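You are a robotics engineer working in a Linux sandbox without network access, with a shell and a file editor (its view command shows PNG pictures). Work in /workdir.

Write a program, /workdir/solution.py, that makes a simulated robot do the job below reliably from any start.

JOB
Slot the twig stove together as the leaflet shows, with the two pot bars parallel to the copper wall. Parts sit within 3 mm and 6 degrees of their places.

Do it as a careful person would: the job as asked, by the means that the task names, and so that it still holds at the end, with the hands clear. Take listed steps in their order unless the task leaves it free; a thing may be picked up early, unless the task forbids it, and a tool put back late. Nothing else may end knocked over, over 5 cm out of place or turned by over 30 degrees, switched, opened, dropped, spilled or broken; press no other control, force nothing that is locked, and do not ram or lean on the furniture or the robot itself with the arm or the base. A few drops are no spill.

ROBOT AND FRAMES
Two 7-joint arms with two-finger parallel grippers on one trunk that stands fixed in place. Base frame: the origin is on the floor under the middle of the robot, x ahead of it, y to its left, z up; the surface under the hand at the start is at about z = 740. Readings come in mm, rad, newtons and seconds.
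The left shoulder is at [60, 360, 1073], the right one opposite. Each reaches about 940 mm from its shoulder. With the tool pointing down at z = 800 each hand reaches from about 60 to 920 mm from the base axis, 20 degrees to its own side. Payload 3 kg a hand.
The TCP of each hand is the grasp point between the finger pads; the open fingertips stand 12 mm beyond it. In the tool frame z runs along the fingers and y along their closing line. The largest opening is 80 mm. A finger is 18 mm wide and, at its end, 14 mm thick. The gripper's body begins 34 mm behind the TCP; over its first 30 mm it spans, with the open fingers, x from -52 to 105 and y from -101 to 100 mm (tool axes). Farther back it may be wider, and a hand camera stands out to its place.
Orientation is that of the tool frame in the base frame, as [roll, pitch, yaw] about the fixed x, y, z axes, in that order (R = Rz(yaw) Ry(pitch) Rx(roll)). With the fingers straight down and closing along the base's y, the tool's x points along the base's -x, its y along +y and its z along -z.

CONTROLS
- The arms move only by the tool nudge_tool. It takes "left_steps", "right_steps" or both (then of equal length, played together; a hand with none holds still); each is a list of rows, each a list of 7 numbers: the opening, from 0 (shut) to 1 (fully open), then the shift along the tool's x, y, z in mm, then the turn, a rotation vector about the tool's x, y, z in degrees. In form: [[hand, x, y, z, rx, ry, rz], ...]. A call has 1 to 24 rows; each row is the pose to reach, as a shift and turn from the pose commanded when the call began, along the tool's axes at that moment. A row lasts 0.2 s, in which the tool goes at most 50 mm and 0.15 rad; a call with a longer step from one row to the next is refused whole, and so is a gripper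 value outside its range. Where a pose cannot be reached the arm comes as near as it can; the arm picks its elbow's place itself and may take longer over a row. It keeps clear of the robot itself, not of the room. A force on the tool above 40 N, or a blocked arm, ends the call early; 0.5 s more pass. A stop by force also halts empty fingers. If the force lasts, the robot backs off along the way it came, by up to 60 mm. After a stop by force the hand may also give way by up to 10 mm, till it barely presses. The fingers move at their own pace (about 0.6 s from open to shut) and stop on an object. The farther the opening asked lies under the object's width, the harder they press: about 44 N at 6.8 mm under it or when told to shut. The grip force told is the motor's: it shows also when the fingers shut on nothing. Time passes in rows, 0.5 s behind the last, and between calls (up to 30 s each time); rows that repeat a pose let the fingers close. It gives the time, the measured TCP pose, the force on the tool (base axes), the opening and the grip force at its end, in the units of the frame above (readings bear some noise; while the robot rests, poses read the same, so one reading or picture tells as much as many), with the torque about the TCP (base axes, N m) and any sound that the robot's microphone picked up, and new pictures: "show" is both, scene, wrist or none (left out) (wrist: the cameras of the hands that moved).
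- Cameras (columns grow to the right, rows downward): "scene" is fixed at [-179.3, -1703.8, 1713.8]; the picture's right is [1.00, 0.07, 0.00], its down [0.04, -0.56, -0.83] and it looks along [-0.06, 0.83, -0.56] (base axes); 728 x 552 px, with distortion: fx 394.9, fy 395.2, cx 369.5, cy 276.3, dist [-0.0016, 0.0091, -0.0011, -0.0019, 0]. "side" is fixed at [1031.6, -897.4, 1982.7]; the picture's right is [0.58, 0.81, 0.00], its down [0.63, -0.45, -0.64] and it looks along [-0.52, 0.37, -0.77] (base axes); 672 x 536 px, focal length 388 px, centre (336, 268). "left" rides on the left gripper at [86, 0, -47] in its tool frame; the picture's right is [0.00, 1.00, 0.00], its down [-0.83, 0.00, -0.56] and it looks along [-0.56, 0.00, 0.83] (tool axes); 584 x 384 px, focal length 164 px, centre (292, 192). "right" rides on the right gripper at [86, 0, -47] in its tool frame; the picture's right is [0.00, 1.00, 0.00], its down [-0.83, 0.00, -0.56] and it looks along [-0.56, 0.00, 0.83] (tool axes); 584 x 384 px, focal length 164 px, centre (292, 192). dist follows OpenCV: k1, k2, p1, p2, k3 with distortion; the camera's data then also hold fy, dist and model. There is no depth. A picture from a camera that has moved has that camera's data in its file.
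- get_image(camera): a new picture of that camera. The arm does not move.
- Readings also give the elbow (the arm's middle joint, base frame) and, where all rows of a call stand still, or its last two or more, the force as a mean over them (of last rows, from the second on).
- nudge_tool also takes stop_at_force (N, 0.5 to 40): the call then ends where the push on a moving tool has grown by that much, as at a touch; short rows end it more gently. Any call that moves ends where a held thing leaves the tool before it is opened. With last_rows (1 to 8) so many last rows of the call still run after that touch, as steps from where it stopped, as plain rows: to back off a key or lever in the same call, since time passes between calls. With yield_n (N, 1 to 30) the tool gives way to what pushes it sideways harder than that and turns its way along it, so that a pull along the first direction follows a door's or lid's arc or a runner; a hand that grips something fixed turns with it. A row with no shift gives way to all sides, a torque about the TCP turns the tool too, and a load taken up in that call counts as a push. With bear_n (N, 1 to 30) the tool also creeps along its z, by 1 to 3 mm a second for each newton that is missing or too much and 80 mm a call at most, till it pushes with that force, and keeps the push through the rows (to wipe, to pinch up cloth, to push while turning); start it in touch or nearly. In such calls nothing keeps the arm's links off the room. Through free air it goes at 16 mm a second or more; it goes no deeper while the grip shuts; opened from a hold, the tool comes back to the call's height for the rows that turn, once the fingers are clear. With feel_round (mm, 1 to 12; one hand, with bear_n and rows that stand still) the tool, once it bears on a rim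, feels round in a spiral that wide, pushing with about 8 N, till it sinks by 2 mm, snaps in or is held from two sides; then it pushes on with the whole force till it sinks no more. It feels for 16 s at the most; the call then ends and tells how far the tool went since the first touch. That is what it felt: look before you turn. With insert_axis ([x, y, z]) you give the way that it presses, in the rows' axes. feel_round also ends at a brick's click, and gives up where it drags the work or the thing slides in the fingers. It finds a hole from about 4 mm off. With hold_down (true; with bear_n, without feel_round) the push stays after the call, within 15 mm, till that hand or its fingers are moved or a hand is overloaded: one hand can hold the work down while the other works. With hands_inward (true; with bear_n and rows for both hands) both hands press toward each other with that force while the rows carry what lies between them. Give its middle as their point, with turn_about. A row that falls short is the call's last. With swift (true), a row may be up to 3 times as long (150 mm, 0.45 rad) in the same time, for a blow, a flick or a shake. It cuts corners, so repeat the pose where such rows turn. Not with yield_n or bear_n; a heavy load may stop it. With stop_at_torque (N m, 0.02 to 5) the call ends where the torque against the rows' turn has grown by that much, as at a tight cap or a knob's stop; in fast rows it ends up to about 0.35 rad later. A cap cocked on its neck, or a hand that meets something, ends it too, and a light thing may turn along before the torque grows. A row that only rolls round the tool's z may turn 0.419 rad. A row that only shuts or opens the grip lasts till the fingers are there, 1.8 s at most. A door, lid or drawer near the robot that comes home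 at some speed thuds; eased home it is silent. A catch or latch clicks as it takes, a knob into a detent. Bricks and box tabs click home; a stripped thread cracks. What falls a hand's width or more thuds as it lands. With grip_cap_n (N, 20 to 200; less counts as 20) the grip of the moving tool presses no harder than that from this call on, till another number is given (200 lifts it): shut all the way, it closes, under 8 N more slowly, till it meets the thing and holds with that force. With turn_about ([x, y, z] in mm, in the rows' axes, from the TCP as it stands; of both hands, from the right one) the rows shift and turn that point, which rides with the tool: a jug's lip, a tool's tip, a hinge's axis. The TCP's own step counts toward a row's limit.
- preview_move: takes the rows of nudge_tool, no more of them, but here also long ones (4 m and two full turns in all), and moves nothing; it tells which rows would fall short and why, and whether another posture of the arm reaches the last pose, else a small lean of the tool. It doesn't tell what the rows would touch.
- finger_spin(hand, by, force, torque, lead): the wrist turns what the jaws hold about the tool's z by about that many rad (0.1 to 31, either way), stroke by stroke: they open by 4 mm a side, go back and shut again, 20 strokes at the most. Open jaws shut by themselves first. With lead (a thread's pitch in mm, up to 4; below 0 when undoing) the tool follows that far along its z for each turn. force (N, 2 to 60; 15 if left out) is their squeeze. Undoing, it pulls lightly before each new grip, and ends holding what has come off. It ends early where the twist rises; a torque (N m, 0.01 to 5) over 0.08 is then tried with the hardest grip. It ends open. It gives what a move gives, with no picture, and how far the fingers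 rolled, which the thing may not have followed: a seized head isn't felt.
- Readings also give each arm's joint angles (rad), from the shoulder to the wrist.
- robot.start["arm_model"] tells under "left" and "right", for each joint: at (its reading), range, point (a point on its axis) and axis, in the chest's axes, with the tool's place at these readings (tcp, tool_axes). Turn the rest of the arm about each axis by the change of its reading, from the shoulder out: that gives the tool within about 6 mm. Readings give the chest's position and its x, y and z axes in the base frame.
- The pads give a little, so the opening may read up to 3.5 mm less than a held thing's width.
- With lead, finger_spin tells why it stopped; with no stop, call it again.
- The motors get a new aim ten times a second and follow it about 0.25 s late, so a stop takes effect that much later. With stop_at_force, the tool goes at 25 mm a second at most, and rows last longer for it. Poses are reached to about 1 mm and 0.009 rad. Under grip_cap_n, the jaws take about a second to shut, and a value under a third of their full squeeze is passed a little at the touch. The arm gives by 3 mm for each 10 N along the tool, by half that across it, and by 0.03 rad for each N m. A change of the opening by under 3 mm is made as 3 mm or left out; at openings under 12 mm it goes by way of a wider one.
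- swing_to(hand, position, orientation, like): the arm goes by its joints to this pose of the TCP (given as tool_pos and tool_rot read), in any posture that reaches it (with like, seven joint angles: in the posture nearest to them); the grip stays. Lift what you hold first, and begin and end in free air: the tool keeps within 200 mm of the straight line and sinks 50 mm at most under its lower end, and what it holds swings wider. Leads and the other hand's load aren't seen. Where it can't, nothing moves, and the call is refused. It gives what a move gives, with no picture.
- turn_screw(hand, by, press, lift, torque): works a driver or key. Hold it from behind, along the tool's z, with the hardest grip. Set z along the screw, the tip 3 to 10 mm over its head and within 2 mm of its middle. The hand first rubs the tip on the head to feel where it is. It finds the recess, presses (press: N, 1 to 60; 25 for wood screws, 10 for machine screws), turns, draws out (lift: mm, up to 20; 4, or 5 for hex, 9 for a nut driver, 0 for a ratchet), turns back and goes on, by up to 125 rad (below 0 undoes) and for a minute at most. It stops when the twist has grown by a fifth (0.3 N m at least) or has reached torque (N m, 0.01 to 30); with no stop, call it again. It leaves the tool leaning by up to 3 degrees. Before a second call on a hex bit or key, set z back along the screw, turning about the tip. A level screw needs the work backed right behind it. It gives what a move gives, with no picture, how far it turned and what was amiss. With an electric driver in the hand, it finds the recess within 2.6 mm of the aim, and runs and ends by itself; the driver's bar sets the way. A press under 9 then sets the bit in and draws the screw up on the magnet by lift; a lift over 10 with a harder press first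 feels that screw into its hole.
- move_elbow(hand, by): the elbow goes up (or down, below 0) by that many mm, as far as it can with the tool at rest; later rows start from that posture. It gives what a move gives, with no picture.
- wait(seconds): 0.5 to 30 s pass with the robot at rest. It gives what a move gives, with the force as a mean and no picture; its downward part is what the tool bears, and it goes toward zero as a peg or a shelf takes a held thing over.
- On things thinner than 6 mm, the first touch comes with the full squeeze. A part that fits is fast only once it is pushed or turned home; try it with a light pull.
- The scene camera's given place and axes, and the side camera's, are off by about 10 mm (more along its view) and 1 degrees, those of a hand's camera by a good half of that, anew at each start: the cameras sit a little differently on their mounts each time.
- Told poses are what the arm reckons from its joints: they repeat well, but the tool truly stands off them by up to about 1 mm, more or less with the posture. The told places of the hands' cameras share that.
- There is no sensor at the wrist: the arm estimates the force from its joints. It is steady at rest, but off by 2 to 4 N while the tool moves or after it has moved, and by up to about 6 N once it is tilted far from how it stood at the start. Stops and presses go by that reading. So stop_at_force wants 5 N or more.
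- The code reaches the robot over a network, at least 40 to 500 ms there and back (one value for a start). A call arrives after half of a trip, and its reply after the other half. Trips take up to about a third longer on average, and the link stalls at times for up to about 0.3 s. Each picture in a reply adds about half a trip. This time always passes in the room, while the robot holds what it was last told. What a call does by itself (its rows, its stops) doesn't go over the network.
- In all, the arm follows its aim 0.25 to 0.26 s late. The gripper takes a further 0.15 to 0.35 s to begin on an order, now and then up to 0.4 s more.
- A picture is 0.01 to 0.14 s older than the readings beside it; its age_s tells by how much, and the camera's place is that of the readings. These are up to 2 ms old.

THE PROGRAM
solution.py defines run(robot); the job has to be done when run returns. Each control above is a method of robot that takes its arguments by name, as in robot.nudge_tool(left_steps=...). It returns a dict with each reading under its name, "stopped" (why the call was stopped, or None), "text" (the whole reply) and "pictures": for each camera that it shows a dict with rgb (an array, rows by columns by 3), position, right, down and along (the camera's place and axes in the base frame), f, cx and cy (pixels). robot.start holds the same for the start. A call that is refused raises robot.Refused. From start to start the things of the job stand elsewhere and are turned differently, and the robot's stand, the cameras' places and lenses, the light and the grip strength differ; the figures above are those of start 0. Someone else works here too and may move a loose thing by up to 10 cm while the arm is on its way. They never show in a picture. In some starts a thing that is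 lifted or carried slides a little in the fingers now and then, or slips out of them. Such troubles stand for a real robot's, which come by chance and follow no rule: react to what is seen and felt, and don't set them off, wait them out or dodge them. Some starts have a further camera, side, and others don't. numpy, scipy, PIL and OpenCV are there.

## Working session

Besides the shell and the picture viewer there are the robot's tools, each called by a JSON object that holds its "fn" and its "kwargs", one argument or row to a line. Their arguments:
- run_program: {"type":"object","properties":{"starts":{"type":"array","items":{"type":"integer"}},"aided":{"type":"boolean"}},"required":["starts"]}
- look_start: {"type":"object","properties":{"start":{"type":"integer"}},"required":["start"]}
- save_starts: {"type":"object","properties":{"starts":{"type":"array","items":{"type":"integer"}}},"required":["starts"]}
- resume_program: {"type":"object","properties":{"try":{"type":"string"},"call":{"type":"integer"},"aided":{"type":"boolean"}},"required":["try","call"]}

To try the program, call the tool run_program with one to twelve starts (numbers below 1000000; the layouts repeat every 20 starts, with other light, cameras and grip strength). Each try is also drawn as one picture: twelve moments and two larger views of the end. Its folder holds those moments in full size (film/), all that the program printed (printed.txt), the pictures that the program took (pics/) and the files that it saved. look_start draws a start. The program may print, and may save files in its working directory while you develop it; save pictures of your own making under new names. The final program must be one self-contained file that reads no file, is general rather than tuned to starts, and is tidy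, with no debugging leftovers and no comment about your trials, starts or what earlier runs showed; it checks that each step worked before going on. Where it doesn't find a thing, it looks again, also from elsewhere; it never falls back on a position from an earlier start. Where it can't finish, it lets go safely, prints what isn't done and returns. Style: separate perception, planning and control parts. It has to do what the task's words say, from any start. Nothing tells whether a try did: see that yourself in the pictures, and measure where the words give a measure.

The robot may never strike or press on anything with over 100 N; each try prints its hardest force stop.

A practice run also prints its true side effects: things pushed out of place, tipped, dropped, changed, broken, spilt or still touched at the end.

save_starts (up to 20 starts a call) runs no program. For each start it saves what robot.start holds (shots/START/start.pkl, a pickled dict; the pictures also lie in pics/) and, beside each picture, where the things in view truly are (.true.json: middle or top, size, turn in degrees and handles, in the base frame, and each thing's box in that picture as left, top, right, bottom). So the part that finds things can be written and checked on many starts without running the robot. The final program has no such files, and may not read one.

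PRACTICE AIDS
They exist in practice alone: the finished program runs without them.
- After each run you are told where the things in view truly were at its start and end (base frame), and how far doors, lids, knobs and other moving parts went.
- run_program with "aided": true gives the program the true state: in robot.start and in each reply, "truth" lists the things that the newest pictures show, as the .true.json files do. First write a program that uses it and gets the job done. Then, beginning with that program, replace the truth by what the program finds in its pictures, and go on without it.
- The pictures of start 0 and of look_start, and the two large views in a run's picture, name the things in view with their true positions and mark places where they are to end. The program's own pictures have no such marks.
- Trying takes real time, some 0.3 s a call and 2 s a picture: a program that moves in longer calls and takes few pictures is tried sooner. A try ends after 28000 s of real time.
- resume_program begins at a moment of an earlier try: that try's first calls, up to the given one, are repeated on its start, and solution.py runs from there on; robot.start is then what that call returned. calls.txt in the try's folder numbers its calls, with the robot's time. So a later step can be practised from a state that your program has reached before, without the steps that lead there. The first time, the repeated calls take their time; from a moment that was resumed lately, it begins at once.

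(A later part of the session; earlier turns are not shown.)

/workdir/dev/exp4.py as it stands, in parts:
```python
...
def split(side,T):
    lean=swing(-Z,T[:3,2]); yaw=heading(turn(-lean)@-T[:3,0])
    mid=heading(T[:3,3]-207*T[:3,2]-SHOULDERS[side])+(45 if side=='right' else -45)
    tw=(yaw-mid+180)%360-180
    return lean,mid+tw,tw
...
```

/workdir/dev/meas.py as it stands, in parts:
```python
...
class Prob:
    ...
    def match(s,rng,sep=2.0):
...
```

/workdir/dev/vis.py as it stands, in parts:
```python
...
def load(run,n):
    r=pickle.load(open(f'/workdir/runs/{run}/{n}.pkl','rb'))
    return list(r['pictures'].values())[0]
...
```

{"fn": "run_program", "kwargs": {
  "starts": [22,23,24,25,26,27,28,29,30,34,35,39],
  "aided": true
}}

```text
start 22: the program ran to its end; ended at 545 s after 290 calls; force stops 0; side effects: none; picture: runs/010_start22/film.png
truly, at the start (base frame, mm): black fire basket middle [755.0, 63.0, 766.0], turned -171.0 degrees; grooved corner post middle [634.0, -205.0, 805.0], turned -90.0 degrees; grooved corner post middle [634.0, -265.0, 805.0], turned -90.0 degrees; grooved corner post middle [634.0, -325.0, 805.0], turned -90.0 degrees; grooved corner post middle [634.0, -385.0, 805.0], turned -90.0 degrees; vented stove wall middle [640.0, 210.0, 790.0], turned -90.0 degrees; vented stove wall middle [705.0, 210.0, 790.0], turned -90.0 degrees; vented stove wall middle [770.0, 210.0, 790.0], turned -90.0 degrees; copper feed wall middle [834.0, 210.0, 790.0], turned -90.0 degrees; black top frame middle [779.0, -245.0, 758.0], turned -90.0 degrees; pot bar middle [779.0, -355.0, 761.0], turned 0.0 degrees; pot bar middle [779.0, -410.0, 761.0], turned 0.0 degrees; twig stove board middle [729.0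, -70.0, 751.0], turned -90.0 degrees; square ash pan middle [754.0, -70.0, 765.0], turned -90.0 degrees
truly, at the end (base frame, mm): black fire basket middle [755.0, -70.0, 778.0], turned 113.0 degrees; grooved corner post middle [700.0, -124.0, 817.0], turned -90.0 degrees; grooved corner post middle [700.0, -16.0, 817.0], turned -90.0 degrees; grooved corner post middle [808.0, -16.0, 817.0], turned -180.0 degrees; grooved corner post middle [808.0, -124.0, 817.0], turned -180.0 degrees; vented stove wall middle [808.0, -70.0, 822.0], turned -90.0 degrees; vented stove wall middle [754.0, -124.0, 822.0], turned 0.0 degrees; vented stove wall middle [754.0, -16.0, 822.0], turned 0.0 degrees; copper feed wall middle [700.0, -70.0, 822.0], turned -90.0 degrees; black top frame middle [753.0, -70.0, 872.0], turned -90.0 degrees; pot bar middle [776.0, -70.0, 879.0], turned 90.0 degrees; pot bar middle [732.0, -69.0, 878.0], turned 90.0 degrees
The stove is assembled.

start 23: the program ran to its end; ended at 125 s after 68 calls; force stops 0; side effects: twig post3 is still touched; picture: runs/010_start23/film.png
truly, at the start (base frame, mm): black fire basket middle [610.0, -10.0, 766.0], turned 54.0 degrees; grooved corner post middle [634.0, -105.0, 805.0], turned -90.0 degrees; grooved corner post middle [634.0, -165.0, 805.0], turned -90.0 degrees; grooved corner post middle [634.0, -225.0, 805.0], turned -90.0 degrees; grooved corner post middle [634.0, -285.0, 805.0], turned -90.0 degrees; vented stove wall middle [640.0, 310.0, 790.0], turned -90.0 degrees; vented stove wall middle [705.0, 310.0, 790.0], turned -90.0 degrees; vented stove wall middle [770.0, 310.0, 790.0], turned -90.0 degrees; copper feed wall middle [834.0, 310.0, 790.0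], turned -90.0 degrees; black top frame middle [747.0, -156.0, 758.0], turned 70.0 degrees; pot bar middle [779.0, -255.0, 761.0], turned 0.0 degrees; pot bar middle [779.0, -310.0, 761.0], turned 0.0 degrees; twig stove board middle [729.0, 30.0, 751.0], turned -90.0 degrees; square ash pan middle [754.0, 30.0, 765.0], turned -90.0 degrees
truly, at the end (base frame, mm): black fire basket middle [754.0, 30.0, 778.0], turned 81.0 degrees; grooved corner post middle [634.0, -105.0, 805.0], turned -90.0 degrees; grooved corner post middle [634.0, -165.0, 805.0], turned -90.0 degrees; grooved corner post middle [634.0, -225.0, 805.0], turned -90.0 degrees; grooved corner post middle [806.0, -24.0, 836.0], turned 180.0 degrees; copper feed wall middle [834.0, 310.0, 790.0], turned -90.0 degrees; black top frame middle [747.0, -156.0, 758.0], turned 70.0 degrees; pot bar middle [779.0, -255.0, 761.0], turned 0.0 degrees; pot bar middle [779.0, -310.0, 761.0], turned 0.0 degrees; square ash pan middle [754.0, 30.0, 765.0], turned -90.0 degrees; twig stove board middle [729.0, 30.0, 751.0], turned -90.0 degrees; twig stove leaflet middle [1035.0, 38.0, 873.0], turned -90.0 degrees
Setback: the right arm fell short of its aim
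Stopped: still holding

start 24: the program ran to its end; ended at 515 s after 288 calls; force stops 0; side effects: none; picture: runs/010_start24/film.png
truly, at the start (base frame, mm): black fire basket middle [616.0, 83.0, 766.0], turned 121.0 degrees; grooved corner post middle [484.0, -205.0, 805.0], turned -90.0 degrees; grooved corner post middle [484.0, -265.0, 805.0], turned -90.0 degrees; grooved corner post middle [484.0, -325.0, 805.0], turned -90.0 degrees; grooved corner post middle [484.0, -385.0, 805.0], turned -90.0 degrees; vented stove wall middle [490.0, 210.0, 790.0], turned -90.0 degrees; vented stove wall middle [555.0, 210.0, 790.0], turned -90.0 degrees; vented stove wall middle [620.0, 210.0, 790.0], turned -90.0 degrees; copper feed wall middle [684.0, 210.0, 790.0], turned -90.0 degrees; black top frame middle [629.0, -245.0, 758.0], turned -90.0 degrees; pot bar middle [629.0, -355.0, 761.0], turned 0.0 degrees; pot bar middle [629.0, -410.0, 761.0], turned 0.0 degrees; square ash pan middle [604.0, -70.0, 765.0], turned -90.0 degrees; twig stove board middle [579.0, -70.0, 751.0], turned -90.0 degrees
truly, at the end (base frame, mm): black fire basket middle [603.0, -70.0, 778.0], turned -125.0 degrees; grooved corner post middle [658.0, -124.0, 817.0], turned -90.0 degrees; grooved corner post middle [658.0, -16.0, 817.0], turned -90.0 degrees; grooved corner post middle [550.0, -124.0, 817.0], turned -90.0 degrees; grooved corner post middle [550.0, -16.0, 817.0], turned -90.0 degrees; vented stove wall middle [604.0, -16.0, 822.0], turned 0.0 degrees; vented stove wall middle [604.0, -124.0, 822.0], turned 0.0 degrees; vented stove wall middle [658.0, -70.0, 822.0], turned -90.0 degrees; copper feed wall middle [550.0, -69.0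, 822.0], turned -90.0 degrees; black top frame middle [604.0, -69.0, 873.0], turned -90.0 degrees; pot bar middle [582.0, -69.0, 879.0], turned 90.0 degrees; pot bar middle [626.0, -70.0, 879.0], turned 90.0 degrees; square ash pan middle [604.0, -70.0, 765.0], turned -90.0 degrees; twig stove board middle [579.0, -70.0, 751.0], turned -90.0 degrees
The stove is assembled.

start 25: the program ran to its end; ended at 117 s after 69 calls; force stops 1, the hardest at 40 N; side effects: twig post1 is still touched; picture: runs/010_start25/film.png
truly, at the start (base frame, mm): black fire basket middle [468.0, 182.0, 764.0], turned 103.0 degrees; grooved corner post middle [534.0, -55.0, 805.0], turned -90.0 degrees; grooved corner post middle [534.0, -115.0, 805.0], turned -90.0 degrees; grooved corner post middle [534.0, -175.0, 805.0], turned -90.0 degrees; grooved corner post middle [534.0, -235.0, 805.0], turned -90.0 degrees; vented stove wall middle [540.0, 360.0, 790.0], turned -90.0 degrees; vented stove wall middle [605.0, 360.0, 790.0], turned -90.0 degrees; vented stove wall middle [670.0, 360.0, 790.0], turned -90.0 degrees; copper feed wall middle [734.0, 360.0, 790.0], turned -90.0 degrees; black top frame middle [684.0, -73.0, 758.0], turned -179.0 degrees; pot bar middle [679.0, -205.0, 761.0], turned 0.0 degrees; pot bar middle [679.0, -260.0, 761.0], turned 0.0 degrees; square ash pan middle [654.0, 80.0, 765.0], turned -90.0 degrees; twig stove board middle [629.0, 80.0, 751.0], turned -90.0 degrees
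truly, at the end (base frame, mm): black fire basket middle [654.0, 80.0, 778.0], turned 136.0 degrees; grooved corner post middle [708.0, 26.0, 817.0], turned -91.0 degrees; grooved corner post middle [539.0, -104.0, 933.0], turned -89.0 degrees; grooved corner post middle [534.0, -175.0, 805.0], turned -90.0 degrees; grooved corner post middle [534.0, -235.0, 805.0], turned -90.0 degrees; vented stove wall middle [540.0, 360.0, 790.0], turned -90.0 degrees; vented stove wall middle [605.0, 360.0, 790.0], turned -90.0 degrees; vented stove wall middle [670.0, 360.0, 790.0], turned -90.0 degrees; copper feed wall middle [734.0, 360.0, 790.0], turned -90.0 degrees; black top frame middle [684.0, -73.0, 758.0], turned -179.0 degrees; pot bar middle [679.0, -205.0, 761.0], turned 0.0 degrees; pot bar middle [679.0, -260.0, 761.0], turned 0.0 degrees; square ash pan middle [654.0, 80.0, 765.0], turned -90.0 degrees; twig stove board middle [629.0, 80.0, 751.0], turned -90.0 degrees; twig stove leaflet middle [921.0, 16.0, 873.0], turned -85.0 degrees
Setback: stopped in row 8 (left hand): the force on the tool passed its limit at 40 N (the readings are from after the stop) (hand on the other arm); the commanded pose is now the measured one
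Stopped: still holding

start 26: the program ran to its end; ended at 495 s after 336 calls; force stops 0; side effects: none; picture: runs/010_start26/film.png
truly, at the start (base frame, mm): black fire basket middle [628.0, 181.0, 766.0], turned -102.0 degrees; grooved corner post middle [534.0, -105.0, 805.0], turned -90.0 degrees; grooved corner post middle [534.0, -165.0, 805.0], turned -90.0 degrees; grooved corner post middle [534.0, -225.0, 805.0], turned -90.0 degrees; grooved corner post middle [534.0, -285.0, 805.0], turned -90.0 degrees; vented stove wall middle [540.0, 310.0, 790.0], turned -90.0 degrees; vented stove wall middle [605.0, 310.0, 790.0], turned -90.0 degrees; vented stove wall middle [670.0, 310.0, 790.0], turned -90.0 degrees; copper feed wall middle [734.0, 310.0, 790.0], turned -90.0 degrees; black top frame middle [667.0, -139.0, 758.0], turned -81.0 degrees; pot bar middle [679.0, -255.0, 761.0], turned 0.0 degrees; pot bar middle [679.0, -310.0, 761.0], turned 0.0 degrees; square ash pan middle [654.0, 30.0, 765.0], turned -90.0 degrees; twig stove board middle [629.0, 30.0, 751.0], turned -90.0 degrees
truly, at the end (base frame, mm): black fire basket middle [654.0, 29.0, 778.0], turned -7.0 degrees; grooved corner post middle [708.0, -24.0, 817.0], turned -90.0 degrees; grooved corner post middle [708.0, 84.0, 817.0], turned 90.0 degrees; grooved corner post middle [600.0, -24.0, 817.0], turned -90.0 degrees; grooved corner post middle [600.0, 84.0, 817.0], turned -90.0 degrees; vented stove wall middle [654.0, 84.0, 822.0], turned 0.0 degrees; vented stove wall middle [654.0, -24.0, 822.0], turned 0.0 degrees; vented stove wall middle [708.0, 30.0, 822.0], turned -90.0 degrees; copper feed wall middle [600.0, 30.0, 822.0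], turned -90.0 degrees; black top frame middle [653.0, 29.0, 872.0], turned -90.0 degrees; pot bar middle [675.0, 30.0, 878.0], turned 90.0 degrees; pot bar middle [631.0, 30.0, 878.0], turned 90.0 degrees; square ash pan middle [654.0, 30.0, 765.0], turned -90.0 degrees; twig stove board middle [629.0, 30.0, 751.0], turned -90.0 degrees
Setback: the right arm fell short of its aim
The stove is assembled.

start 27: the program ran to its end; ended at 429 s after 302 calls; force stops 0; side effects: none; picture: runs/010_start27/film.png
truly, at the start (base frame, mm): black fire basket middle [524.0, -70.0, 765.0], turned -132.0 degrees; grooved corner post middle [584.0, -155.0, 805.0], turned -90.0 degrees; grooved corner post middle [584.0, -215.0, 805.0], turned -90.0 degrees; grooved corner post middle [584.0, -275.0, 805.0], turned -90.0 degrees; grooved corner post middle [584.0, -335.0, 805.0], turned -90.0 degrees; vented stove wall middle [590.0, 260.0, 790.0], turned -90.0 degrees; vented stove wall middle [655.0, 260.0, 790.0], turned -90.0 degrees; vented stove wall middle [720.0, 260.0, 790.0], turned -90.0 degrees; copper feed wall middle [784.0, 260.0, 790.0], turned -90.0 degrees; black top frame middle [729.0, -195.0, 758.0], turned -90.0 degrees; pot bar middle [729.0, -305.0, 761.0], turned 0.0 degrees; pot bar middle [729.0, -360.0, 761.0], turned 0.0 degrees; square ash pan middle [704.0, -20.0, 765.0], turned -90.0 degrees; twig stove board middle [679.0, -20.0, 751.0], turned -90.0 degrees
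truly, at the end (base frame, mm): black fire basket middle [705.0, -20.0, 778.0], turned -176.0 degrees; grooved corner post middle [758.0, -74.0, 817.0], turned -90.0 degrees; grooved corner post middle [650.0, -74.0, 817.0], turned -90.0 degrees; grooved corner post middle [650.0, 34.0, 817.0], turned -90.0 degrees; grooved corner post middle [758.0, 34.0, 817.0], turned 180.0 degrees; vented stove wall middle [758.0, -21.0, 822.0], turned -90.0 degrees; vented stove wall middle [704.0, -74.0, 822.0], turned 0.0 degrees; vented stove wall middle [704.0, 34.0, 822.0], turned 0.0 degrees; copper feed wall middle [650.0, -20.0, 822.0], turned -90.0 degrees; black top frame middle [704.0, -21.0, 873.0], turned -90.0 degrees; pot bar middle [726.0, -20.0, 879.0], turned 90.0 degrees; pot bar middle [682.0, -21.0, 879.0], turned 90.0 degrees; twig stove board middle [679.0, -20.0, 751.0], turned -90.0 degrees
The stove is assembled.

start 28: the program ran to its end; ended at 144 s after 69 calls; force stops 1, the hardest at 40 N; side effects: twig post1 is still touched; picture: runs/010_start28/film.png
truly, at the start (base frame, mm): black fire basket middle [486.0, 201.0, 766.0], turned -33.0 degrees; grooved corner post middle [534.0, -55.0, 805.0], turned -90.0 degrees; grooved corner post middle [534.0, -115.0, 805.0], turned -90.0 degrees; grooved corner post middle [534.0, -175.0, 805.0], turned -90.0 degrees; grooved corner post middle [534.0, -235.0, 805.0], turned -90.0 degrees; vented stove wall middle [540.0, 360.0, 790.0], turned -90.0 degrees; vented stove wall middle [605.0, 360.0, 790.0], turned -90.0 degrees; vented stove wall middle [670.0, 360.0, 790.0], turned -90.0 degrees; copper feed wall middle [734.0, 360.0, 790.0], turned -90.0 degrees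; black top frame middle [655.0, -98.0, 758.0], turned 48.0 degrees; pot bar middle [679.0, -205.0, 761.0], turned 0.0 degrees; pot bar middle [679.0, -260.0, 761.0], turned 0.0 degrees; square ash pan middle [654.0, 80.0, 765.0], turned -90.0 degrees; twig stove board middle [629.0, 80.0, 751.0], turned -90.0 degrees
truly, at the end (base frame, mm): black fire basket middle [654.0, 80.0, 778.0], turned -2.0 degrees; grooved corner post middle [708.0, 26.0, 817.0], turned -90.0 degrees; grooved corner post middle [539.0, -101.0, 931.0], turned -91.0 degrees; grooved corner post middle [534.0, -175.0, 805.0], turned -90.0 degrees; grooved corner post middle [534.0, -235.0, 805.0], turned -90.0 degrees; vented stove wall middle [540.0, 360.0, 790.0], turned -90.0 degrees; vented stove wall middle [605.0, 360.0, 790.0], turned -90.0 degrees; vented stove wall middle [670.0, 360.0, 790.0], turned -90.0 degrees; copper feed wall middle [734.0, 360.0, 790.0], turned -90.0 degrees; black top frame middle [655.0, -98.0, 758.0], turned 48.0 degrees; pot bar middle [679.0, -205.0, 761.0], turned 0.0 degrees; pot bar middle [679.0, -260.0, 761.0], turned 0.0 degrees; square ash pan middle [654.0, 80.0, 765.0], turned -90.0 degrees; twig stove board middle [629.0, 80.0, 751.0], turned -90.0 degrees; twig stove leaflet middle [925.0, 95.0, 873.0], turned -97.0 degrees
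Setback: stopped in row 8 (right hand): the force on the tool passed its limit at 40 N (the readings are from after the stop); the commanded pose is now the measured one
Stopped: still holding

start 29: the program ran to its end; ended at 497 s after 308 calls; force stops 0; side effects: none; picture: runs/010_start29/film.png
truly, at the start (base frame, mm): black fire basket middle [525.0, 6.0, 766.0], turned 84.0 degrees; grooved corner post middle [584.0, -205.0, 805.0], turned -90.0 degrees; grooved corner post middle [584.0, -265.0, 805.0], turned -90.0 degrees; grooved corner post middle [584.0, -325.0, 805.0], turned -90.0 degrees; grooved corner post middle [584.0, -385.0, 805.0], turned -90.0 degrees; vented stove wall middle [590.0, 210.0, 790.0], turned -90.0 degrees; vented stove wall middle [655.0, 210.0, 790.0], turned -90.0 degrees; vented stove wall middle [720.0, 210.0, 790.0], turned -90.0 degrees; copper feed wall middle [784.0, 210.0, 790.0], turned -90.0 degrees; black top frame middle [729.0, -245.0, 758.0], turned -90.0 degrees; pot bar middle [729.0, -355.0, 761.0], turned 0.0 degrees; pot bar middle [729.0, -410.0, 761.0], turned 0.0 degrees; square ash pan middle [704.0, -70.0, 765.0], turned -90.0 degrees; twig stove board middle [679.0, -70.0, 751.0], turned -90.0 degrees
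truly, at the end (base frame, mm): black fire basket middle [704.0, -70.0, 778.0], turned 175.0 degrees; grooved corner post middle [758.0, -124.0, 817.0], turned -90.0 degrees; grooved corner post middle [650.0, -124.0, 817.0], turned -90.0 degrees; grooved corner post middle [650.0, -16.0, 817.0], turned -90.0 degrees; grooved corner post middle [758.0, -16.0, 817.0], turned -180.0 degrees; vented stove wall middle [704.0, -16.0, 822.0], turned 0.0 degrees; vented stove wall middle [758.0, -70.0, 822.0], turned -90.0 degrees; vented stove wall middle [704.0, -124.0, 822.0], turned 0.0 degrees; copper feed wall middle [650.0, -69.0, 822.0], turned -90.0 degrees; black top frame middle [703.0, -70.0, 872.0], turned -90.0 degrees; pot bar middle [726.0, -70.0, 878.0], turned 90.0 degrees; pot bar middle [682.0, -69.0, 878.0], turned 90.0 degrees
The stove is assembled.

start 30: the program ran to its end; ended at 118 s after 68 calls; force stops 0; side effects: twig basket is still touched; picture: runs/010_start30/film.png
truly, at the start (base frame, mm): black fire basket middle [676.0, 195.0, 766.0], turned -172.0 degrees; grooved corner post middle [584.0, -105.0, 805.0], turned -90.0 degrees; grooved corner post middle [584.0, -165.0, 805.0], turned -90.0 degrees; grooved corner post middle [584.0, -225.0, 805.0], turned -90.0 degrees; grooved corner post middle [584.0, -285.0, 805.0], turned -90.0 degrees; vented stove wall middle [590.0, 310.0, 790.0], turned -90.0 degrees; vented stove wall middle [655.0, 310.0, 790.0], turned -90.0 degrees; vented stove wall middle [720.0, 310.0, 790.0], turned -90.0 degrees; copper feed wall middle [784.0, 310.0, 790.0], turned -90.0 degrees; black top frame middle [729.0, -145.0, 758.0], turned -90.0 degrees; pot bar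 middle [729.0, -255.0, 761.0], turned 0.0 degrees; pot bar middle [729.0, -310.0, 761.0], turned 0.0 degrees; square ash pan middle [704.0, 30.0, 765.0], turned -90.0 degrees; twig stove board middle [679.0, 30.0, 751.0], turned -90.0 degrees
truly, at the end (base frame, mm): black fire basket middle [705.0, 26.0, 796.0], turned -72.0 degrees; grooved corner post middle [584.0, -105.0, 805.0], turned -90.0 degrees; grooved corner post middle [584.0, -165.0, 805.0], turned -90.0 degrees; grooved corner post middle [584.0, -225.0, 805.0], turned -90.0 degrees; grooved corner post middle [584.0, -285.0, 805.0], turned -90.0 degrees; vented stove wall middle [590.0, 310.0, 790.0], turned -90.0 degrees; vented stove wall middle [655.0, 310.0, 790.0], turned -90.0 degrees; vented stove wall middle [720.0, 310.0, 790.0], turned -90.0 degrees; copper feed wall middle [784.0, 310.0, 790.0], turned -90.0 degrees; black top frame middle [729.0, -145.0, 758.0], turned -90.0 degrees; pot bar middle [729.0, -255.0, 761.0], turned 0.0 degrees; pot bar middle [729.0, -310.0, 761.0], turned 0.0 degrees; square ash pan middle [704.0, 30.0, 765.0], turned -90.0 degrees; twig stove board middle [679.0, 30.0, 751.0], turned -90.0 degrees; twig stove leaflet middle [973.0, 120.0, 873.0], turned -100.0 degrees
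Setback: the fire basket does not go in
Stopped: still holding

start 34: the program ran to its end; ended at 489 s after 322 calls; force stops 0; side effects: none; picture: runs/010_start34/film.png
truly, at the start (base frame, mm): black fire basket middle [600.0, 294.0, 766.0], turned -45.0 degrees; grooved corner post middle [534.0, -5.0, 805.0], turned -90.0 degrees; grooved corner post middle [534.0, -65.0, 805.0], turned -90.0 degrees; grooved corner post middle [534.0, -125.0, 805.0], turned -90.0 degrees; grooved corner post middle [534.0, -185.0, 805.0], turned -90.0 degrees; vented stove wall middle [540.0, 410.0, 790.0], turned -90.0 degrees; vented stove wall middle [605.0, 410.0, 790.0], turned -90.0 degrees; vented stove wall middle [670.0, 410.0, 790.0], turned -90.0 degrees; copper feed wall middle [734.0, 410.0, 790.0], turned -90.0 degrees; black top frame middle [679.0, -45.0, 758.0], turned -90.0 degrees; pot bar middle [679.0, -155.0, 761.0], turned 0.0 degrees; pot bar middle [679.0, -210.0, 761.0], turned 0.0 degrees; square ash pan middle [654.0, 130.0, 765.0], turned -90.0 degrees; twig stove board middle [629.0, 130.0, 751.0], turned -90.0 degrees
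truly, at the end (base frame, mm): black fire basket middle [653.0, 130.0, 778.0], turned 24.0 degrees; grooved corner post middle [708.0, 76.0, 817.0], turned -90.0 degrees; grooved corner post middle [708.0, 184.0, 817.0], turned -90.0 degrees; grooved corner post middle [600.0, 76.0, 817.0], turned -90.0 degrees; grooved corner post middle [600.0, 184.0, 817.0], turned -90.0 degrees; vented stove wall middle [654.0, 184.0, 822.0], turned 0.0 degrees; vented stove wall middle [654.0, 76.0, 822.0], turned 0.0 degrees; vented stove wall middle [708.0, 129.0, 822.0], turned -90.0 degrees; copper feed wall middle [600.0, 130.0, 822.0], turned -90.0 degrees; black top frame middle [654.0, 130.0, 873.0], turned -90.0 degrees; pot bar middle [676.0, 131.0, 879.0], turned -90.0 degrees; pot bar middle [632.0, 130.0, 879.0], turned 90.0 degrees; teal pack towel middle [665.0, -612.0, 761.0], its own corners [[761.0, -531.0, 741.0], [736.0, -605.0, 741.0], [625.0, -714.0, 758.0], [682.0, -541.0, 747.0]], 22% lying open; square ash pan middle [654.0, 130.0, 765.0], turned -90.0 degrees; twig stove board middle [629.0, 130.0, 751.0], turned -90.0 degrees
Setback: the right arm fell short of its aim
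The stove is assembled.

start 35: the program ran to its end; ended at 445 s after 303 calls; force stops 0; side effects: none; picture: runs/010_start35/film.png
truly, at the start (base frame, mm): black fire basket middle [423.0, 120.0, 765.0], turned -18.0 degrees; grooved corner post middle [484.0, -5.0, 805.0], turned -90.0 degrees; grooved corner post middle [484.0, -65.0, 805.0], turned -90.0 degrees; grooved corner post middle [484.0, -125.0, 805.0], turned -90.0 degrees; grooved corner post middle [484.0, -185.0, 805.0], turned -90.0 degrees; vented stove wall middle [490.0, 410.0, 790.0], turned -90.0 degrees; vented stove wall middle [555.0, 410.0, 790.0], turned -90.0 degrees; vented stove wall middle [620.0, 410.0, 790.0], turned -90.0 degrees; copper feed wall middle [684.0, 410.0, 790.0], turned -90.0 degrees; black top frame middle [592.0, -60.0, 758.0], turned -79.0 degrees; pot bar middle [629.0, -155.0, 761.0], turned 0.0 degrees; pot bar middle [629.0, -210.0, 761.0], turned 0.0 degrees; square ash pan middle [604.0, 130.0, 765.0], turned -90.0 degrees; twig stove board middle [579.0, 130.0, 751.0], turned -90.0 degrees; twig stove leaflet middle [880.0, 166.0, 873.0], turned -83.0 degrees
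truly, at the end (base frame, mm): black fire basket middle [604.0, 129.0, 778.0], turned -9.0 degrees; grooved corner post middle [658.0, 184.0, 817.0], turned -90.0 degrees; grooved corner post middle [658.0, 76.0, 817.0], turned -90.0 degrees; grooved corner post middle [550.0, 76.0, 817.0], turned -90.0 degrees; grooved corner post middle [550.0, 184.0, 817.0], turned -90.0 degrees; vented stove wall middle [604.0, 184.0, 822.0], turned 0.0 degrees; vented stove wall middle [604.0, 76.0, 822.0], turned 0.0 degrees; vented stove wall middle [658.0, 129.0, 822.0], turned -90.0 degrees; copper feed wall middle [550.0, 131.0, 822.0], turned -90.0 degrees; black top frame middle [603.0, 131.0, 872.0], turned -90.0 degrees; pot bar middle [625.0, 131.0, 879.0], turned 90.0 degrees; pot bar middle [581.0, 130.0, 878.0], turned 90.0 degrees; teal pack towel middle [615.0, -612.0, 761.0], its own corners [[711.0, -531.0, 741.0], [686.0, -605.0, 741.0], [575.0, -714.0, 758.0], [632.0, -541.0, 747.0]], 22% lying open; square ash pan middle [604.0, 130.0, 765.0], turned -90.0 degrees; twig stove board middle [579.0, 130.0, 751.0], turned -90.0 degrees
The stove is assembled.

start 39: the program ran to its end; ended at 445 s after 293 calls; force stops 0; side effects: none; picture: runs/010_start39/film.png
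truly, at the start (base frame, mm): black fire basket middle [503.0, -26.0, 766.0], turned 39.0 degrees; grooved corner post middle [534.0, -205.0, 805.0], turned -90.0 degrees; grooved corner post middle [534.0, -265.0, 805.0], turned -90.0 degrees; grooved corner post middle [534.0, -325.0, 805.0], turned -90.0 degrees; grooved corner post middle [534.0, -385.0, 805.0], turned -90.0 degrees; vented stove wall middle [540.0, 210.0, 790.0], turned -90.0 degrees; vented stove wall middle [605.0, 210.0, 790.0], turned -90.0 degrees; vented stove wall middle [670.0, 210.0, 790.0], turned -90.0 degrees; copper feed wall middle [734.0, 210.0, 790.0], turned -90.0 degrees; black top frame middle [678.0, -236.0, 758.0], turned -105.0 degrees; pot bar middle [679.0, -355.0, 761.0], turned 0.0 degrees; pot bar middle [679.0, -410.0, 761.0], turned 0.0 degrees; square ash pan middle [654.0, -70.0, 765.0], turned -90.0 degrees; twig stove board middle [629.0, -70.0, 751.0], turned -90.0 degrees
truly, at the end (base frame, mm): black fire basket middle [655.0, -69.0, 778.0], turned 44.0 degrees; grooved corner post middle [708.0, -124.0, 817.0], turned -90.0 degrees; grooved corner post middle [708.0, -16.0, 817.0], turned -90.0 degrees; grooved corner post middle [600.0, -124.0, 817.0], turned -90.0 degrees; grooved corner post middle [600.0, -16.0, 817.0], turned -90.0 degrees; vented stove wall middle [654.0, -16.0, 822.0], turned 0.0 degrees; vented stove wall middle [654.0, -124.0, 822.0], turned 0.0 degrees; vented stove wall middle [708.0, -70.0, 822.0], turned -90.0 degrees; copper feed wall middle [600.0, -69.0, 822.0], turned -90.0 degrees; black top frame middle [653.0, -70.0, 872.0], turned -90.0 degrees; pot bar middle [676.0, -69.0, 878.0], turned 90.0 degrees; pot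 bar middle [631.0, -70.0, 878.0], turned 90.0 degrees; square ash pan middle [654.0, -70.0, 765.0], turned -90.0 degrees; twig stove board middle [629.0, -70.0, 751.0], turned -90.0 degrees
The stove is assembled.
```

```bash
cd /workdir; for s in 23 25 28 26 34; do echo == $s; grep -v -e fit -e views runs/010_start$s/log.txt | grep -B4 -m1 SETBACK | sed -e 's/  */ /g' | cut -c1-190; done; echo; python - <<'E'
import re,glob,numpy as np
for f in sorted(glob.glob('/workdir/runs/010_*/log.txt')):
    for l in open(f):
        m=re.match(r'\s*([\d.]+) INHAND (.*?) \[(.*)\] w (.*)',l)
        if m:
            v=np.array(m[3].split(),float)
            if abs(v[:3]).max()>2 or abs(v[3:]).max()>2: print(f[18:25],m[1],m[2],v,m[4])
E
```

```text
== 23
 118.9 INHAND corner post [ -6.59 -0.27 -13.44 -0.16 -4.65 -0.32] w 15.9
 121.8 mv r 2 [805.5 -24.4 867.3] err [ 0.92 -0.64 5.19] 0.3 w 15.9 F [0.0, 0.4, 5.9] j [ 0.53 1.01 -0.15 1.11 0.01 0.79 0.48] ey -212
 121.8 INHAND corner post [ -3.97 -0.28 -17.21 -0.15 -8.21 -0.27] w 15.9
 124.7 mv r 2 [809.3 -23.7 866.6] err [ 2.21 0.16 10.54] 0.6 w 15.9 F [2.0, -2.7, 21.1] j [ 0.51 1.07 -0.13 0.98 0.02 0.91 0.45] ey -215
 124.7 SETBACK in follow the right arm fell short of its aim
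== 25
 109.6 mv l 5 9.0 [ 535. -114.5 836. ] err [ 0.41 -0.11 -0.57] 0.2 w 33.7 F [-0.2, 1.5, -0.4] j [ 0.95 0.68 -0.18 1.72 0.16 0.76 0.69] ey 155
 111.4 mv l 3 [ 534.8 -114.7 836.1] err [-0.2 -0.2 0.1] 0.4 w 15.8 F [0.3, 1.5, -0.2] j [ 0.95 0.68 -0.18 1.72 0.16 0.75 0.68] ey 155
 112.7 mv l 2 20 [ 534.5 -114.3 853.8] err [-0.3 0.4 -0.3] 0.1 w 15.8 F [0.1, 2.1, -3.6] j [ 0.95 0.65 -0.19 1.72 0.15 0.78 0.69] ey 161
 114.5 mv r 6 [ 519.6 -300.2 1020.1] err [-0.4 -0.2 0.1] 0.5 w 80.0 F [0.8, -0.1, 0.0] j [ 0.4 -0.19 -0.27 2.42 -0.07 0.92 0.17] ey -373
 116.7 SETBACK in send stopped in row 8 (left hand): the force on the tool passed its limit at 40 N (the readings are from after the stop) (hand on the other arm); the commanded pose is now 
== 28
 136.0 mv l 5 9.0 [ 535.3 -115.7 836.9] err [ 0.71 -0.41 -0.04] 0.3 w 33.8 F [-0.3, -1.4, 1.8] j [ 1.05 0.7 -0.3 1.72 0.28 0.76 0.61] ey 143
 137.9 mv l 3 [ 535.2 -115.7 837.1] err [-0.1 0. 0.2] 0.5 w 16.0 F [-0.9, -1.1, 0.5] j [ 1.06 0.7 -0.3 1.71 0.27 0.76 0.61] ey 142
 139.5 mv l 2 20 [ 534.6 -115.7 854.5] err [-0.6 0. -0.6] 0.2 w 15.9 F [-0.5, -1.4, -2.8] j [ 1.06 0.67 -0.31 1.72 0.26 0.79 0.62] ey 147
 141.6 mv r 6 [ 520.5 -299.7 1019.9] err [ 0.5 0.3 -0.1] 0.4 w 80.0 F [-0.1, -0.9, 0.6] j [ 0.38 -0.19 -0.24 2.42 -0.06 0.91 0.17] ey -371
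 144.1 SETBACK in send stopped in row 8 (right hand): the force on the tool passed its limit at 40 N (the readings are from after the stop); the commanded pose is now the measured one
== 26
 214.2 mv r 1 13.0 [601.5 84.4 849.5] err [0.13 0.15 4.91] 0.2 w 15.8 F [-4.3, -5.0, 15.6] j [0.62 0.84 0.04 1.35 0.12 1.14 0.59] ey -187
 214.2 slow put_in 3.6
 216.8 mv r 3 [601.5 84.3 849.5] err [ 0. -0.1 0. ] 0.1 w 26.0 F [-0.5, -1.5, -0.7] j [0.62 0.84 0.04 1.35 0.12 1.14 0.59] ey -188
 218.4 mv r 5 [600.6 84.6 883.9] err [ -0.9 0.3 -10.6] 0.0 w 26.0 F [-1.9, -1.3, -0.7] j [0.62 0.79 0.04 1.35 0.12 1.19 0.6 ] ey -193
 218.4 SETBACK in follow the right arm fell short of its aim
== 34
 195.8 mv r 1 10.0 [595. 184.7 853.9] err [0.3 0.22 6.99] 0.3 w 15.9 F [0.2, -1.4, 5.5] j [ 0.68 0.93 0.19 1.23 -0.24 0.96 0.93] ey -159
 196.7 mv r 1 13.0 [596. 184.4 851.7] err [ 1.3 -0.08 4.79] 0.5 w 15.9 F [-0.3, -3.1, 13.5] j [ 0.68 0.93 0.18 1.24 -0.24 0.94 0.93] ey -160
 198.9 mv r 3 [596.2 184.4 851.7] err [0.2 0. 0. ] 0.3 w 25.9 F [-0.5, 0.2, 0.1] j [ 0.67 0.93 0.19 1.24 -0.24 0.95 0.93] ey -160
 200.5 mv r 5 [594. 184.4 886.8] err [-2.2 0. -9.9] 0.5 w 25.9 F [-0.4, -0.9, -2.9] j [ 0.67 0.87 0.19 1.24 -0.23 1. 0.93] ey -165
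 200.5 SETBACK in follow the right arm fell short of its aim

start22 62.1 fire basket [-0.29 -0.44 -0.5  -0.41  2.47 -0.15] 71.7
start22 65.2 fire basket [-0.49 -0.37 -0.47 -0.65  3.41 -0.23] 71.7
start22 266.5 vented wall [-0.93 -0.48 -2.24 -0.2  -0.88 -0.01] 1.7
start22 269.6 vented wall [-0.92 -0.43 -2.44 -0.19 -0.98 -0.05] 1.7
start22 311.0 vented wall [ 2.83  0.25 11.6   0.15  1.43 -0.22] 1.5
start22 314.0 vented wall [ 2.67  0.34 11.73  0.18  1.4  -0.42] 1.5
start23 65.2 fire basket [-2.43  0.32 -0.43 -0.57  1.37 -0.  ] 71.1
start23 106.7 corner post [-8.46 -0.15 -6.01 -0.05 -0.25 -0.39] 15.9
start23 109.4 corner post [-6.94 -0.17 -5.51 -0.07 -1.07 -0.34] 15.9
start23 116.2 corner post [-7.96 -0.19 -7.08 -0.17 -0.12 -0.41] 15.9
start23 118.9 corner post [ -6.59  -0.27 -13.44  -0.16  -4.65  -0.32] 15.9
start23 121.8 corner post [ -3.97  -0.28 -17.21  -0.15  -8.21  -0.27] 15.9
start24 63.6 fire basket [-1.04  0.35  0.32  0.45  2.8   0.  ] 71.7
start24 66.3 fire basket [-0.75  0.56  0.4   0.79  2.54 -0.01] 71.7
start26 121.2 corner post [-2.8  -0.35 13.62  0.12  0.48 -0.12] 15.8
start26 122.9 corner post [-2.55 -0.38 13.44  0.04  0.44 -0.15] 15.8
start26 186.3 corner post [ 2.96 -0.46 -0.9  -0.1  -1.72 -0.01] 15.8
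start26 188.0 corner post [ 4.83 -0.47 -0.28 -0.09 -3.32 -0.07] 15.8
start26 194.6 corner post [ 7.38 -0.15 -2.26  0.27 -7.2  -0.07] 15.8
start26 197.0 corner post [ 7.74  0.03 -1.23  0.4  -5.21 -0.27] 15.8
start26 198.7 corner post [10.77  0.33 -2.98  0.64 -7.26 -0.37] 15.8
start26 208.1 corner post [ 2.64 -0.45 -0.72 -0.04 -2.89 -0.13] 15.8
start26 444.8 pot bar [ 0.2  -0.36  2.5   0.2   0.17 -0.01] 3.5
start26 446.8 pot bar [-0.71 -0.37  4.24  0.35  0.47  0.07] 3.5
start26 476.5 pot bar [ 1.02 -0.36 -2.41  0.33 -0.76 -0.06] 3.5
start26 478.3 pot bar [ 0.85 -0.34 -2.13  0.44 -0.65 -0.05] 3.5
start27 52.6 fire basket [-0.65 -0.45 -0.02 -0.22  2.36 -0.08] 71.5
start27 54.2 fire basket [-0.86 -0.22 -0.26 -0.02  3.37 -0.01] 71.5
start27 240.2 vented wall [-3.22  0.47  0.57  0.05  2.67 -0.1 ] 1.8
start27 241.8 vented wall [-3.02  0.49  0.69  0.05  2.73 -0.14] 1.8
start27 408.5 pot bar [-1.92 -0.38 -3.    0.04  0.67  0.25] 3.2
start27 410.2 pot bar [-1.99 -0.41 -2.91  0.11  0.59  0.28] 3.2
start28 64.5 fire basket [-2.13  0.53  0.89  0.36  0.18  0.06] 71.8
start29 182.8 corner post [ 2.17 -0.08 -0.74  0.06 -0.63  0.81] 16.0
start30 69.8 fire basket [-1.27  1.61 -0.85  0.23  2.7  -0.  ] 71.8
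start30 72.9 fire basket [-1.42  1.71 -0.81  0.29  2.69 -0.01] 71.8
start30 78.6 fire basket [-1.06  1.65 -0.95  0.25  2.07 -0.01] 71.8
start30 81.7 fire basket [-1.28  1.74 -0.98  0.39  2.3  -0.01] 71.8
start30 84.8 fire basket [-1.3   1.7  -0.84  0.4   2.08 -0.01] 71.8
start30 90.5 fire basket [-0.12  0.88 -1.18 -0.11  2.23  0.  ] 71.8
start30 105.5 fire basket [-1.2   1.87 -0.99  0.44  2.34 -0.01] 71.8
start30 108.5 fire basket [-1.36  1.78 -0.91  0.47  2.26 -0.01] 71.8
start34 190.4 corner post [-5.5  -0.37  1.29 -0.09  3.68 -0.38] 15.9
start34 433.5 pot bar [-0.74 -0.21 -0.45 -0.27  2.38 -0.19] 3.5
start34 435.3 pot bar [-0.84 -0.24  0.32 -0.54  3.02 -0.2 ] 3.5
start34 467.7 pot bar [-0.83 -0.4  -2.52  0.31  0.26  0.02] 3.5
start34 469.4 pot bar [-0.77 -0.54 -2.51  0.47  0.42  0.31] 3.5
start35 57.5 fire basket [-6.99  0.28 13.31 -0.13 -9.76 -0.08] 70.7
start35 59.4 fire basket [-4.73  0.89 16.4   0.36  4.96  0.2 ] 70.7
start35 61.5 fire basket [-3.83  0.68 16.59  0.04  3.85  0.02] 70.7
start39 59.7 fire basket [-1.31 -0.3   0.01  0.03  2.03  0.01] 71.4
start39 61.4 fire basket [-1.28 -0.24 -0.01  0.09  2.01  0.01] 71.4
start39 122.5 corner post [-5.47  0.1   2.63 -0.06  6.98 -0.08] 16.0
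start39 124.3 corner post [-0.74  0.03  3.55 -0.17 -0.44 -0.1 ] 16.0
```

```bash
cd /workdir; python - <<'E'
import re,glob,numpy as np
for f in sorted(glob.glob('/workdir/runs/010_*/log.txt')):
    last={}
    for l in open(f):
        m=re.match(r'\s*([\d.]+)   mv (.) (\d+) (\S*) (\S*) \[(.*?)\] err \[(.*?)\] (\S+) w (\S+) F \[(.*?)\] j \[(.*?)\] ey (.*)',l)
        if m:
            e=np.array(m[7].split(),float); last[m[2]]=m[6]
            if not m[4] and np.linalg.norm(e)>2.8: print(f[18:25],m[1],m[2],m[3],m[6],'|',e,'w',m[9],'F',m[10],'other',last.get('l' if m[2]=='r' else 'r'))
E
grep -n -A3 '21[68]\.' runs/010_start26/calls.txt | cut -c1-250 | head; python -c "
import pickle;r=pickle.load(open('/workdir/runs/010_start23/v011.pkl','rb'));print(r['truths']['right'][:3]);print(r['text'][:300])"
```

```text
start22 77.5 l 5 753.9 -70.  826.1 | [-1.2 -0.1 -4.8] w 79.9 F -1.0, 1.5, -0.3 other  688.2 -231.8  921.1
start22 311.0 l 23  757.6 -122.9  951.3 | [3.7  1.34 1.28] w 1.5 F -3.0, 2.0, 1.1 other  765.5 -296.8  985. 
start22 327.1 l 5  752.4 -123.4  906.7 | [-0.7  0.4 -3.1] w 12.6 F -0.2, 1.0, 0.6 other  765.5 -296.8  985. 
start22 410.3 l 5 700.1 -70.6 894.2 | [-0.3  0.1 -3.4] w 12.7 F -0.5, 2.0, -0.4 other  587.8 -161.3  985.4
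start22 455.0 r 5  753.7 -111.   923.2 | [-0.8 -0.2 -3.3] w 13.3 F 0.2, -0.2, -0.7 other 758.4  75.8 959.9
start23 113.4 r 2 802.5 -23.7 867.6 | [0.12 0.04 3.82] w 15.9 F -0.5, 1.2, 7.6 other 799.3 150.3 920.7
start23 121.8 r 2 805.5 -24.4 867.3 | [ 0.92 -0.64  5.19] w 15.9 F 0.0, 0.4, 5.9 other 799.3 150.3 920.7
start23 124.7 r 2 809.3 -23.7 866.6 | [ 2.21  0.16 10.54] w 15.9 F 2.0, -2.7, 21.1 other 799.3 150.3 920.7
start24 308.3 l 5  604.3 -124.   894.9 | [-0.4  0.  -3.4] w 12.9 F -1.1, -0.3, 0.4 other  584.2 -297.3  985.1
start26 218.4 r 5 600.6  84.6 883.9 | [ -0.9   0.3 -10.6] w 26.0 F -1.9, -1.3, -0.7 other 590.9 258.5 920.6
start26 354.8 l 5 653.4  83.5 894.2 | [-0.8 -0.3 -2.9] w 13.0 F -1.5, -0.5, 0.6 other 674.4 -89.6 985. 
start27 63.4 r 5 702.1 -19.3 822.2 | [-2.2 -0.5 -8.5] w 80.0 F 0.9, 0.2, -1.3 other 706.  124.6 920.7
start27 124.0 r 5 758.   34.8 890.6 | [-0.7  0.  -3. ] w 26.0 F -0.2, -0.9, -1.0 other 743.7 207.6 921.1
start27 252.5 l 5 700.5 -74.6 895.2 | [-0.1 -0.2 -3.2] w 12.9 F 0.4, -1.0, 0.4 other  685.7 -248.4  985.5
start27 287.7 l 5 703.7  33.8 895.2 | [-0.2  0.7 -2.8] w 12.9 F 1.0, 0.2, -0.1 other  708.5 -140.6  985.2
start27 387.7 r 5 726.2 -20.1 934.8 | [ 0.5 -0.9 -4. ] w 13.3 F 0.0, -0.7, -0.1 other 623.2  81.7 975.1
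start28 117.2 r 5 706.8  25.9 891.8 | [-1.  -0.9 -2.6] w 25.9 F 0.0, 0.4, -1.0 other 699.  200.1 920.8
start29 225.1 r 5 650.7 -15.6 891.1 | [-0.2 -0.2 -2.8] w 25.7 F -0.7, -0.2, -0.6 other 657.7 159.2 920.8
start29 295.1 l 5  702.9 -123.5  895.7 | [-1.   0.4 -2.9] w 12.9 F -0.7, 2.8, -0.7 other  720.6 -298.1  985.5
start29 416.6 r 5  703.8 -109.4  922.8 | [-0.7  1.4 -3. ] w 13.3 F 0.2, -1.5, -0.9 other 714.2  74.2 960.6
start34 200.5 r 5 594.  184.4 886.8 | [-2.2  0.  -9.9] w 25.9 F -0.4, -0.9, -2.9 other 608.9 358.1 921.2
start34 271.1 l 5 708.1 129.7 894.5 | [ 0.   0.1 -3.7] w 12.7 F -0.2, -0.5, 0.4 other 619.5  16.3 985.4
start34 337.7 l 5 653.5 184.  893.4 | [-0.8  0.2 -2.9] w 12.7 F -0.3, -0.4, 1.2 other 646.4   9.9 985.4
start34 443.2 r 5 676.  129.1 936.4 | [-0.2 -0.4 -3. ] w 13.5 F -2.5, -0.8, -2.8 other 558.3 213.8 974.7
start34 477.1 r 5 632.9 128.4 933.  | [ 0.2 -1.  -3.7] w 13.5 F -1.9, -0.4, -0.7 other 542.4 243.2 975.2
start35 399.3 r 5 626.1 129.6 934.9 | [ 0.5 -0.4 -4.3] w 13.3 F 0.6, 1.8, 0.3 other 537.  243.8 975.1
start35 433.0 r 5 581.9 129.4 934.3 | [-0.7 -0.9 -3.6] w 13.3 F 0.6, 0.1, 0.9 other 496.2 246.9 975. 
start39 294.8 l 5 653.9 -15.4 895.2 | [-0.5  0.  -2.9] w 12.9 F 0.9, -0.3, 0.0 other  653.9 -190.4  985.1
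start39 330.2 l 5 599.2 -68.8 894.8 | [-0.8  0.3 -3.7] w 12.9 F 0.4, 0.9, 0.0 other  494.6 -168.8  984.9
start39 386.8 r 23 677.9 -70.3 923.9 | [ 2.63 -0.82  0.93] w 3.5 F 2.1, -0.5, -1.1 other 582.6  40.5 974.6
151:151 216.8 s nudge_tool
152:152 218.4 s nudge_tool
153-153 219.6 s nudge_tool
154-154 221.2 s nudge_tool
155-155 225.1 s nudge_tool
[{'name': 'black fire basket', 'centre': [754.0, 30.0, 778.0], 'size': [72.0, 72.0, 34.0], 'yaw': 81.0, 'tilt': 0, 'foot_top_z': [761.0, 795.0]}, {'name': 'grooved corner post', 'centre': [634.0, -105.0, 805.0], 'size': [16.0, 16.0, 112.0], 'yaw': -90.0, 'tilt': 0, 'foot_top_z': [749.0, 861.0]}, {'name': 'grooved corner post', 'centre': [634.0, -165.0, 805.0], 'size': [16.0, 16.0, 112.0], 'yaw': -90.0, 'tilt': 0, 'foot_top_z': [749.0, 861.0]}]
time_s: 104.0
left_tool_pos: [799.1, 150.2, 920.6]
left_tool_rot: [-3.138, 0.258, 1.621]
left_contact_force: [0.4, 0.3, -2.3]
left_moment: [0.01, 0.06, -0.13]
left_width: 80.0
left_gripper_force: 0.0
left_joint angles: [0.002, 0.857, 0.335, 1.237, -0.002, 1.011, -1.302]
left_elbow: [349.9, 331.9, 12
```

```bash
cd /workdir; grep -v -e fit -e views runs/010_start26/log.txt | grep -A4 -m1 SETBACK | sed -e 's/  */ /g' | cut -c1-120;  grep -v -e fit -e views runs/010_start27/log.txt | grep -B3 -A2 '^  63.4' | sed -e 's/  */ /g' | cut -c1-150; grep -h 'mv . 5   ' runs/010_start2[24]/log.txt | sed -e 's/  */ /g' | cut -c1-70 | head -30
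```

```text
 218.4 SETBACK in follow the right arm fell short of its aim
 219.6 mv l 3 [591. 258.3 920.7] err [0. 0. 0.1] 0.0 w 80.1 F [1.5, 0.6, 0.1] j [ 0.26 0.19 -0.11 2.27 0.45 0.69 -1.73] 
 221.2 mv r 3 [600.6 84.4 884.6] err [ 0. -0.2 0.7] 0.3 w 37.8 F [-1.5, -0.2, -0.7] j [0.62 0.78 0.04 1.36 0.11 1.18 0.6
 221.2 PLAN corner post ('left', 0, array([599.45, 83.53, 761.01, 0. , 0. , 0.17]))
 225.1 mv r 16 [ 520. -300. 1020.] err [0. 0. 0.] 0.2 w 37.8 F [-0.6, -0.2, 0.5] j [ 0.31 -0.19 -0.17 2.42 -0.04 0.91 0.
 58.7 mv r 1 10.0 [703.5 -18.8 786.4] err [ 0.47 -0. 4.71] 0.5 w 71.5 F [-1.8, -2.0, 7.5] j [ 0.45 1.01 -0.04 1.23 0.36 1.04 1.01] ey -226
 59.5 mv r 1 13.0 [704.3 -18.8 785.6] err [ 1.27 -0. 3.91] 0.3 w 71.5 F [-1.4, -3.1, 13.5] j [ 0.46 1.01 -0.04 1.23 0.35 1.03 1.02] ey -225
 61.8 mv r 3 [704.3 -18.8 785.7] err [0. 0. 0.1] 0.1 w 80.0 F [0.5, 0.1, 0.5] j [ 0.46 1.01 -0.04 1.23 0.35 1.03 1.02] ey -225
 63.4 mv r 5 [702.1 -19.3 822.2] err [-2.2 -0.5 -8.5] 0.6 w 80.0 F [0.9, 0.2, -1.3] j [ 0.47 0.93 -0.05 1.28 0.35 1.06 1.03] ey -228
 64.6 mv r 3 [702.8 -19.1 841.7] err [ 0.7 0.2 -0.5] 0.0 w 80.0 F [0.8, -1.0, -0.8] j [ 0.47 0.9 -0.05 1.28 0.34 1.09 1.04] ey -230
 64.6 SEATED True fire basket [ 0.02 1.03 0.46 0.79 -0.75 0.09]
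 77.5 mv l 5 [753.9 -70. 826.1] err [-1.2 -0.1 -4.8] 0.5 w 79.9 F [-1.
 120.3 mv r 5 [ 807.3 -123.8 894.9] err [-0.9 -0.5 0.3] 0.0 w 25.9 F [
 160.7 mv r 5 [808.9 -15.8 893.8] err [ 0.1 -0.4 0.2] 0.2 w 25.9 F [-0
 198.3 mv r 5 [ 700.5 -123.5 892.6] err [-0.4 -0.1 0. ] 0.0 w 25.9 F [
 235.4 mv r 5 [699.7 -15.6 892. ] err [-0.7 0.2 -2.4] 0.0 w 25.9 F [-1
 282.5 mv r 5 [807.5 -68.5 896.1] err [ 0. 0.2 -0.2] 0.0 w 12.7 F [-0.
 327.1 mv l 5 [ 752.4 -123.4 906.7] err [-0.7 0.4 -3.1] 0.0 w 12.6 F [
 368.1 mv l 5 [754.3 -16.3 898.2] err [-0.1 0. -0.3] 0.0 w 12.7 F [-2.
 410.3 mv l 5 [700.1 -70.6 894.2] err [-0.3 0.1 -3.4] 0.0 w 12.7 F [-0
 455.0 mv r 5 [ 753.7 -111. 923.2] err [-0.8 -0.2 -3.3] 0.0 w 13.3 F [
 493.8 mv r 5 [775.9 -70.1 939.3] err [-0.3 0. -0.3] 0.0 w 13.3 F [-0.
 533.1 mv r 5 [731.9 -69.7 937. ] err [-0.8 0.1 -0.1] 0.1 w 13.3 F [-0
 75.4 mv l 5 [603. -69.9 830.4] err [ 0.2 -0.4 -0.3] 0.0 w 79.9 F [-1.
 121.5 mv r 5 [ 659.5 -123.2 891.9] err [ 0.5 -0.6 -1.9] 0.0 w 25.8 F 
 158.5 mv r 5 [657.2 -13.9 892.8] err [-0.5 0.1 -0.1] 0.0 w 25.8 F [-0
 194.2 mv r 5 [ 548.9 -123.8 893.2] err [-0.4 -0.6 -0.2] 0.0 w 25.8 F 
 231.8 mv r 5 [548.9 -14.7 893.9] err [-0.5 0.1 0.2] 0.0 w 25.8 F [-1.
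 269.4 mv l 5 [657.6 -69. 898.6] err [-0.1 0.1 0.4] 0.0 w 12.9 F [-0.8
 308.3 mv l 5 [ 604.3 -124. 894.9] err [-0.4 0. -3.4] 0.0 w 12.9 F [-1
 347.2 mv l 5 [605.4 -15.5 897.7] err [0.2 0.2 0. ] 0.0 w 12.9 F [-0.9
 387.9 mv l 5 [550.3 -68. 898.9] err [0.1 0.1 0.3] 0.1 w 12.6 F [0.0, 
 428.7 mv r 5 [ 604.2 -110.4 926. ] err [ 0.2 -0.4 0.3] 0.0 w 13.3 F [
 465.4 mv r 5 [625.7 -68.6 938.7] err [-0.2 0.6 0.3] 0.0 w 13.3 F [-0.
 503.0 mv r 5 [582.5 -68.5 940.1] err [-0.3 -0.3 0.3] 0.2 w 13.3 F [-1
```

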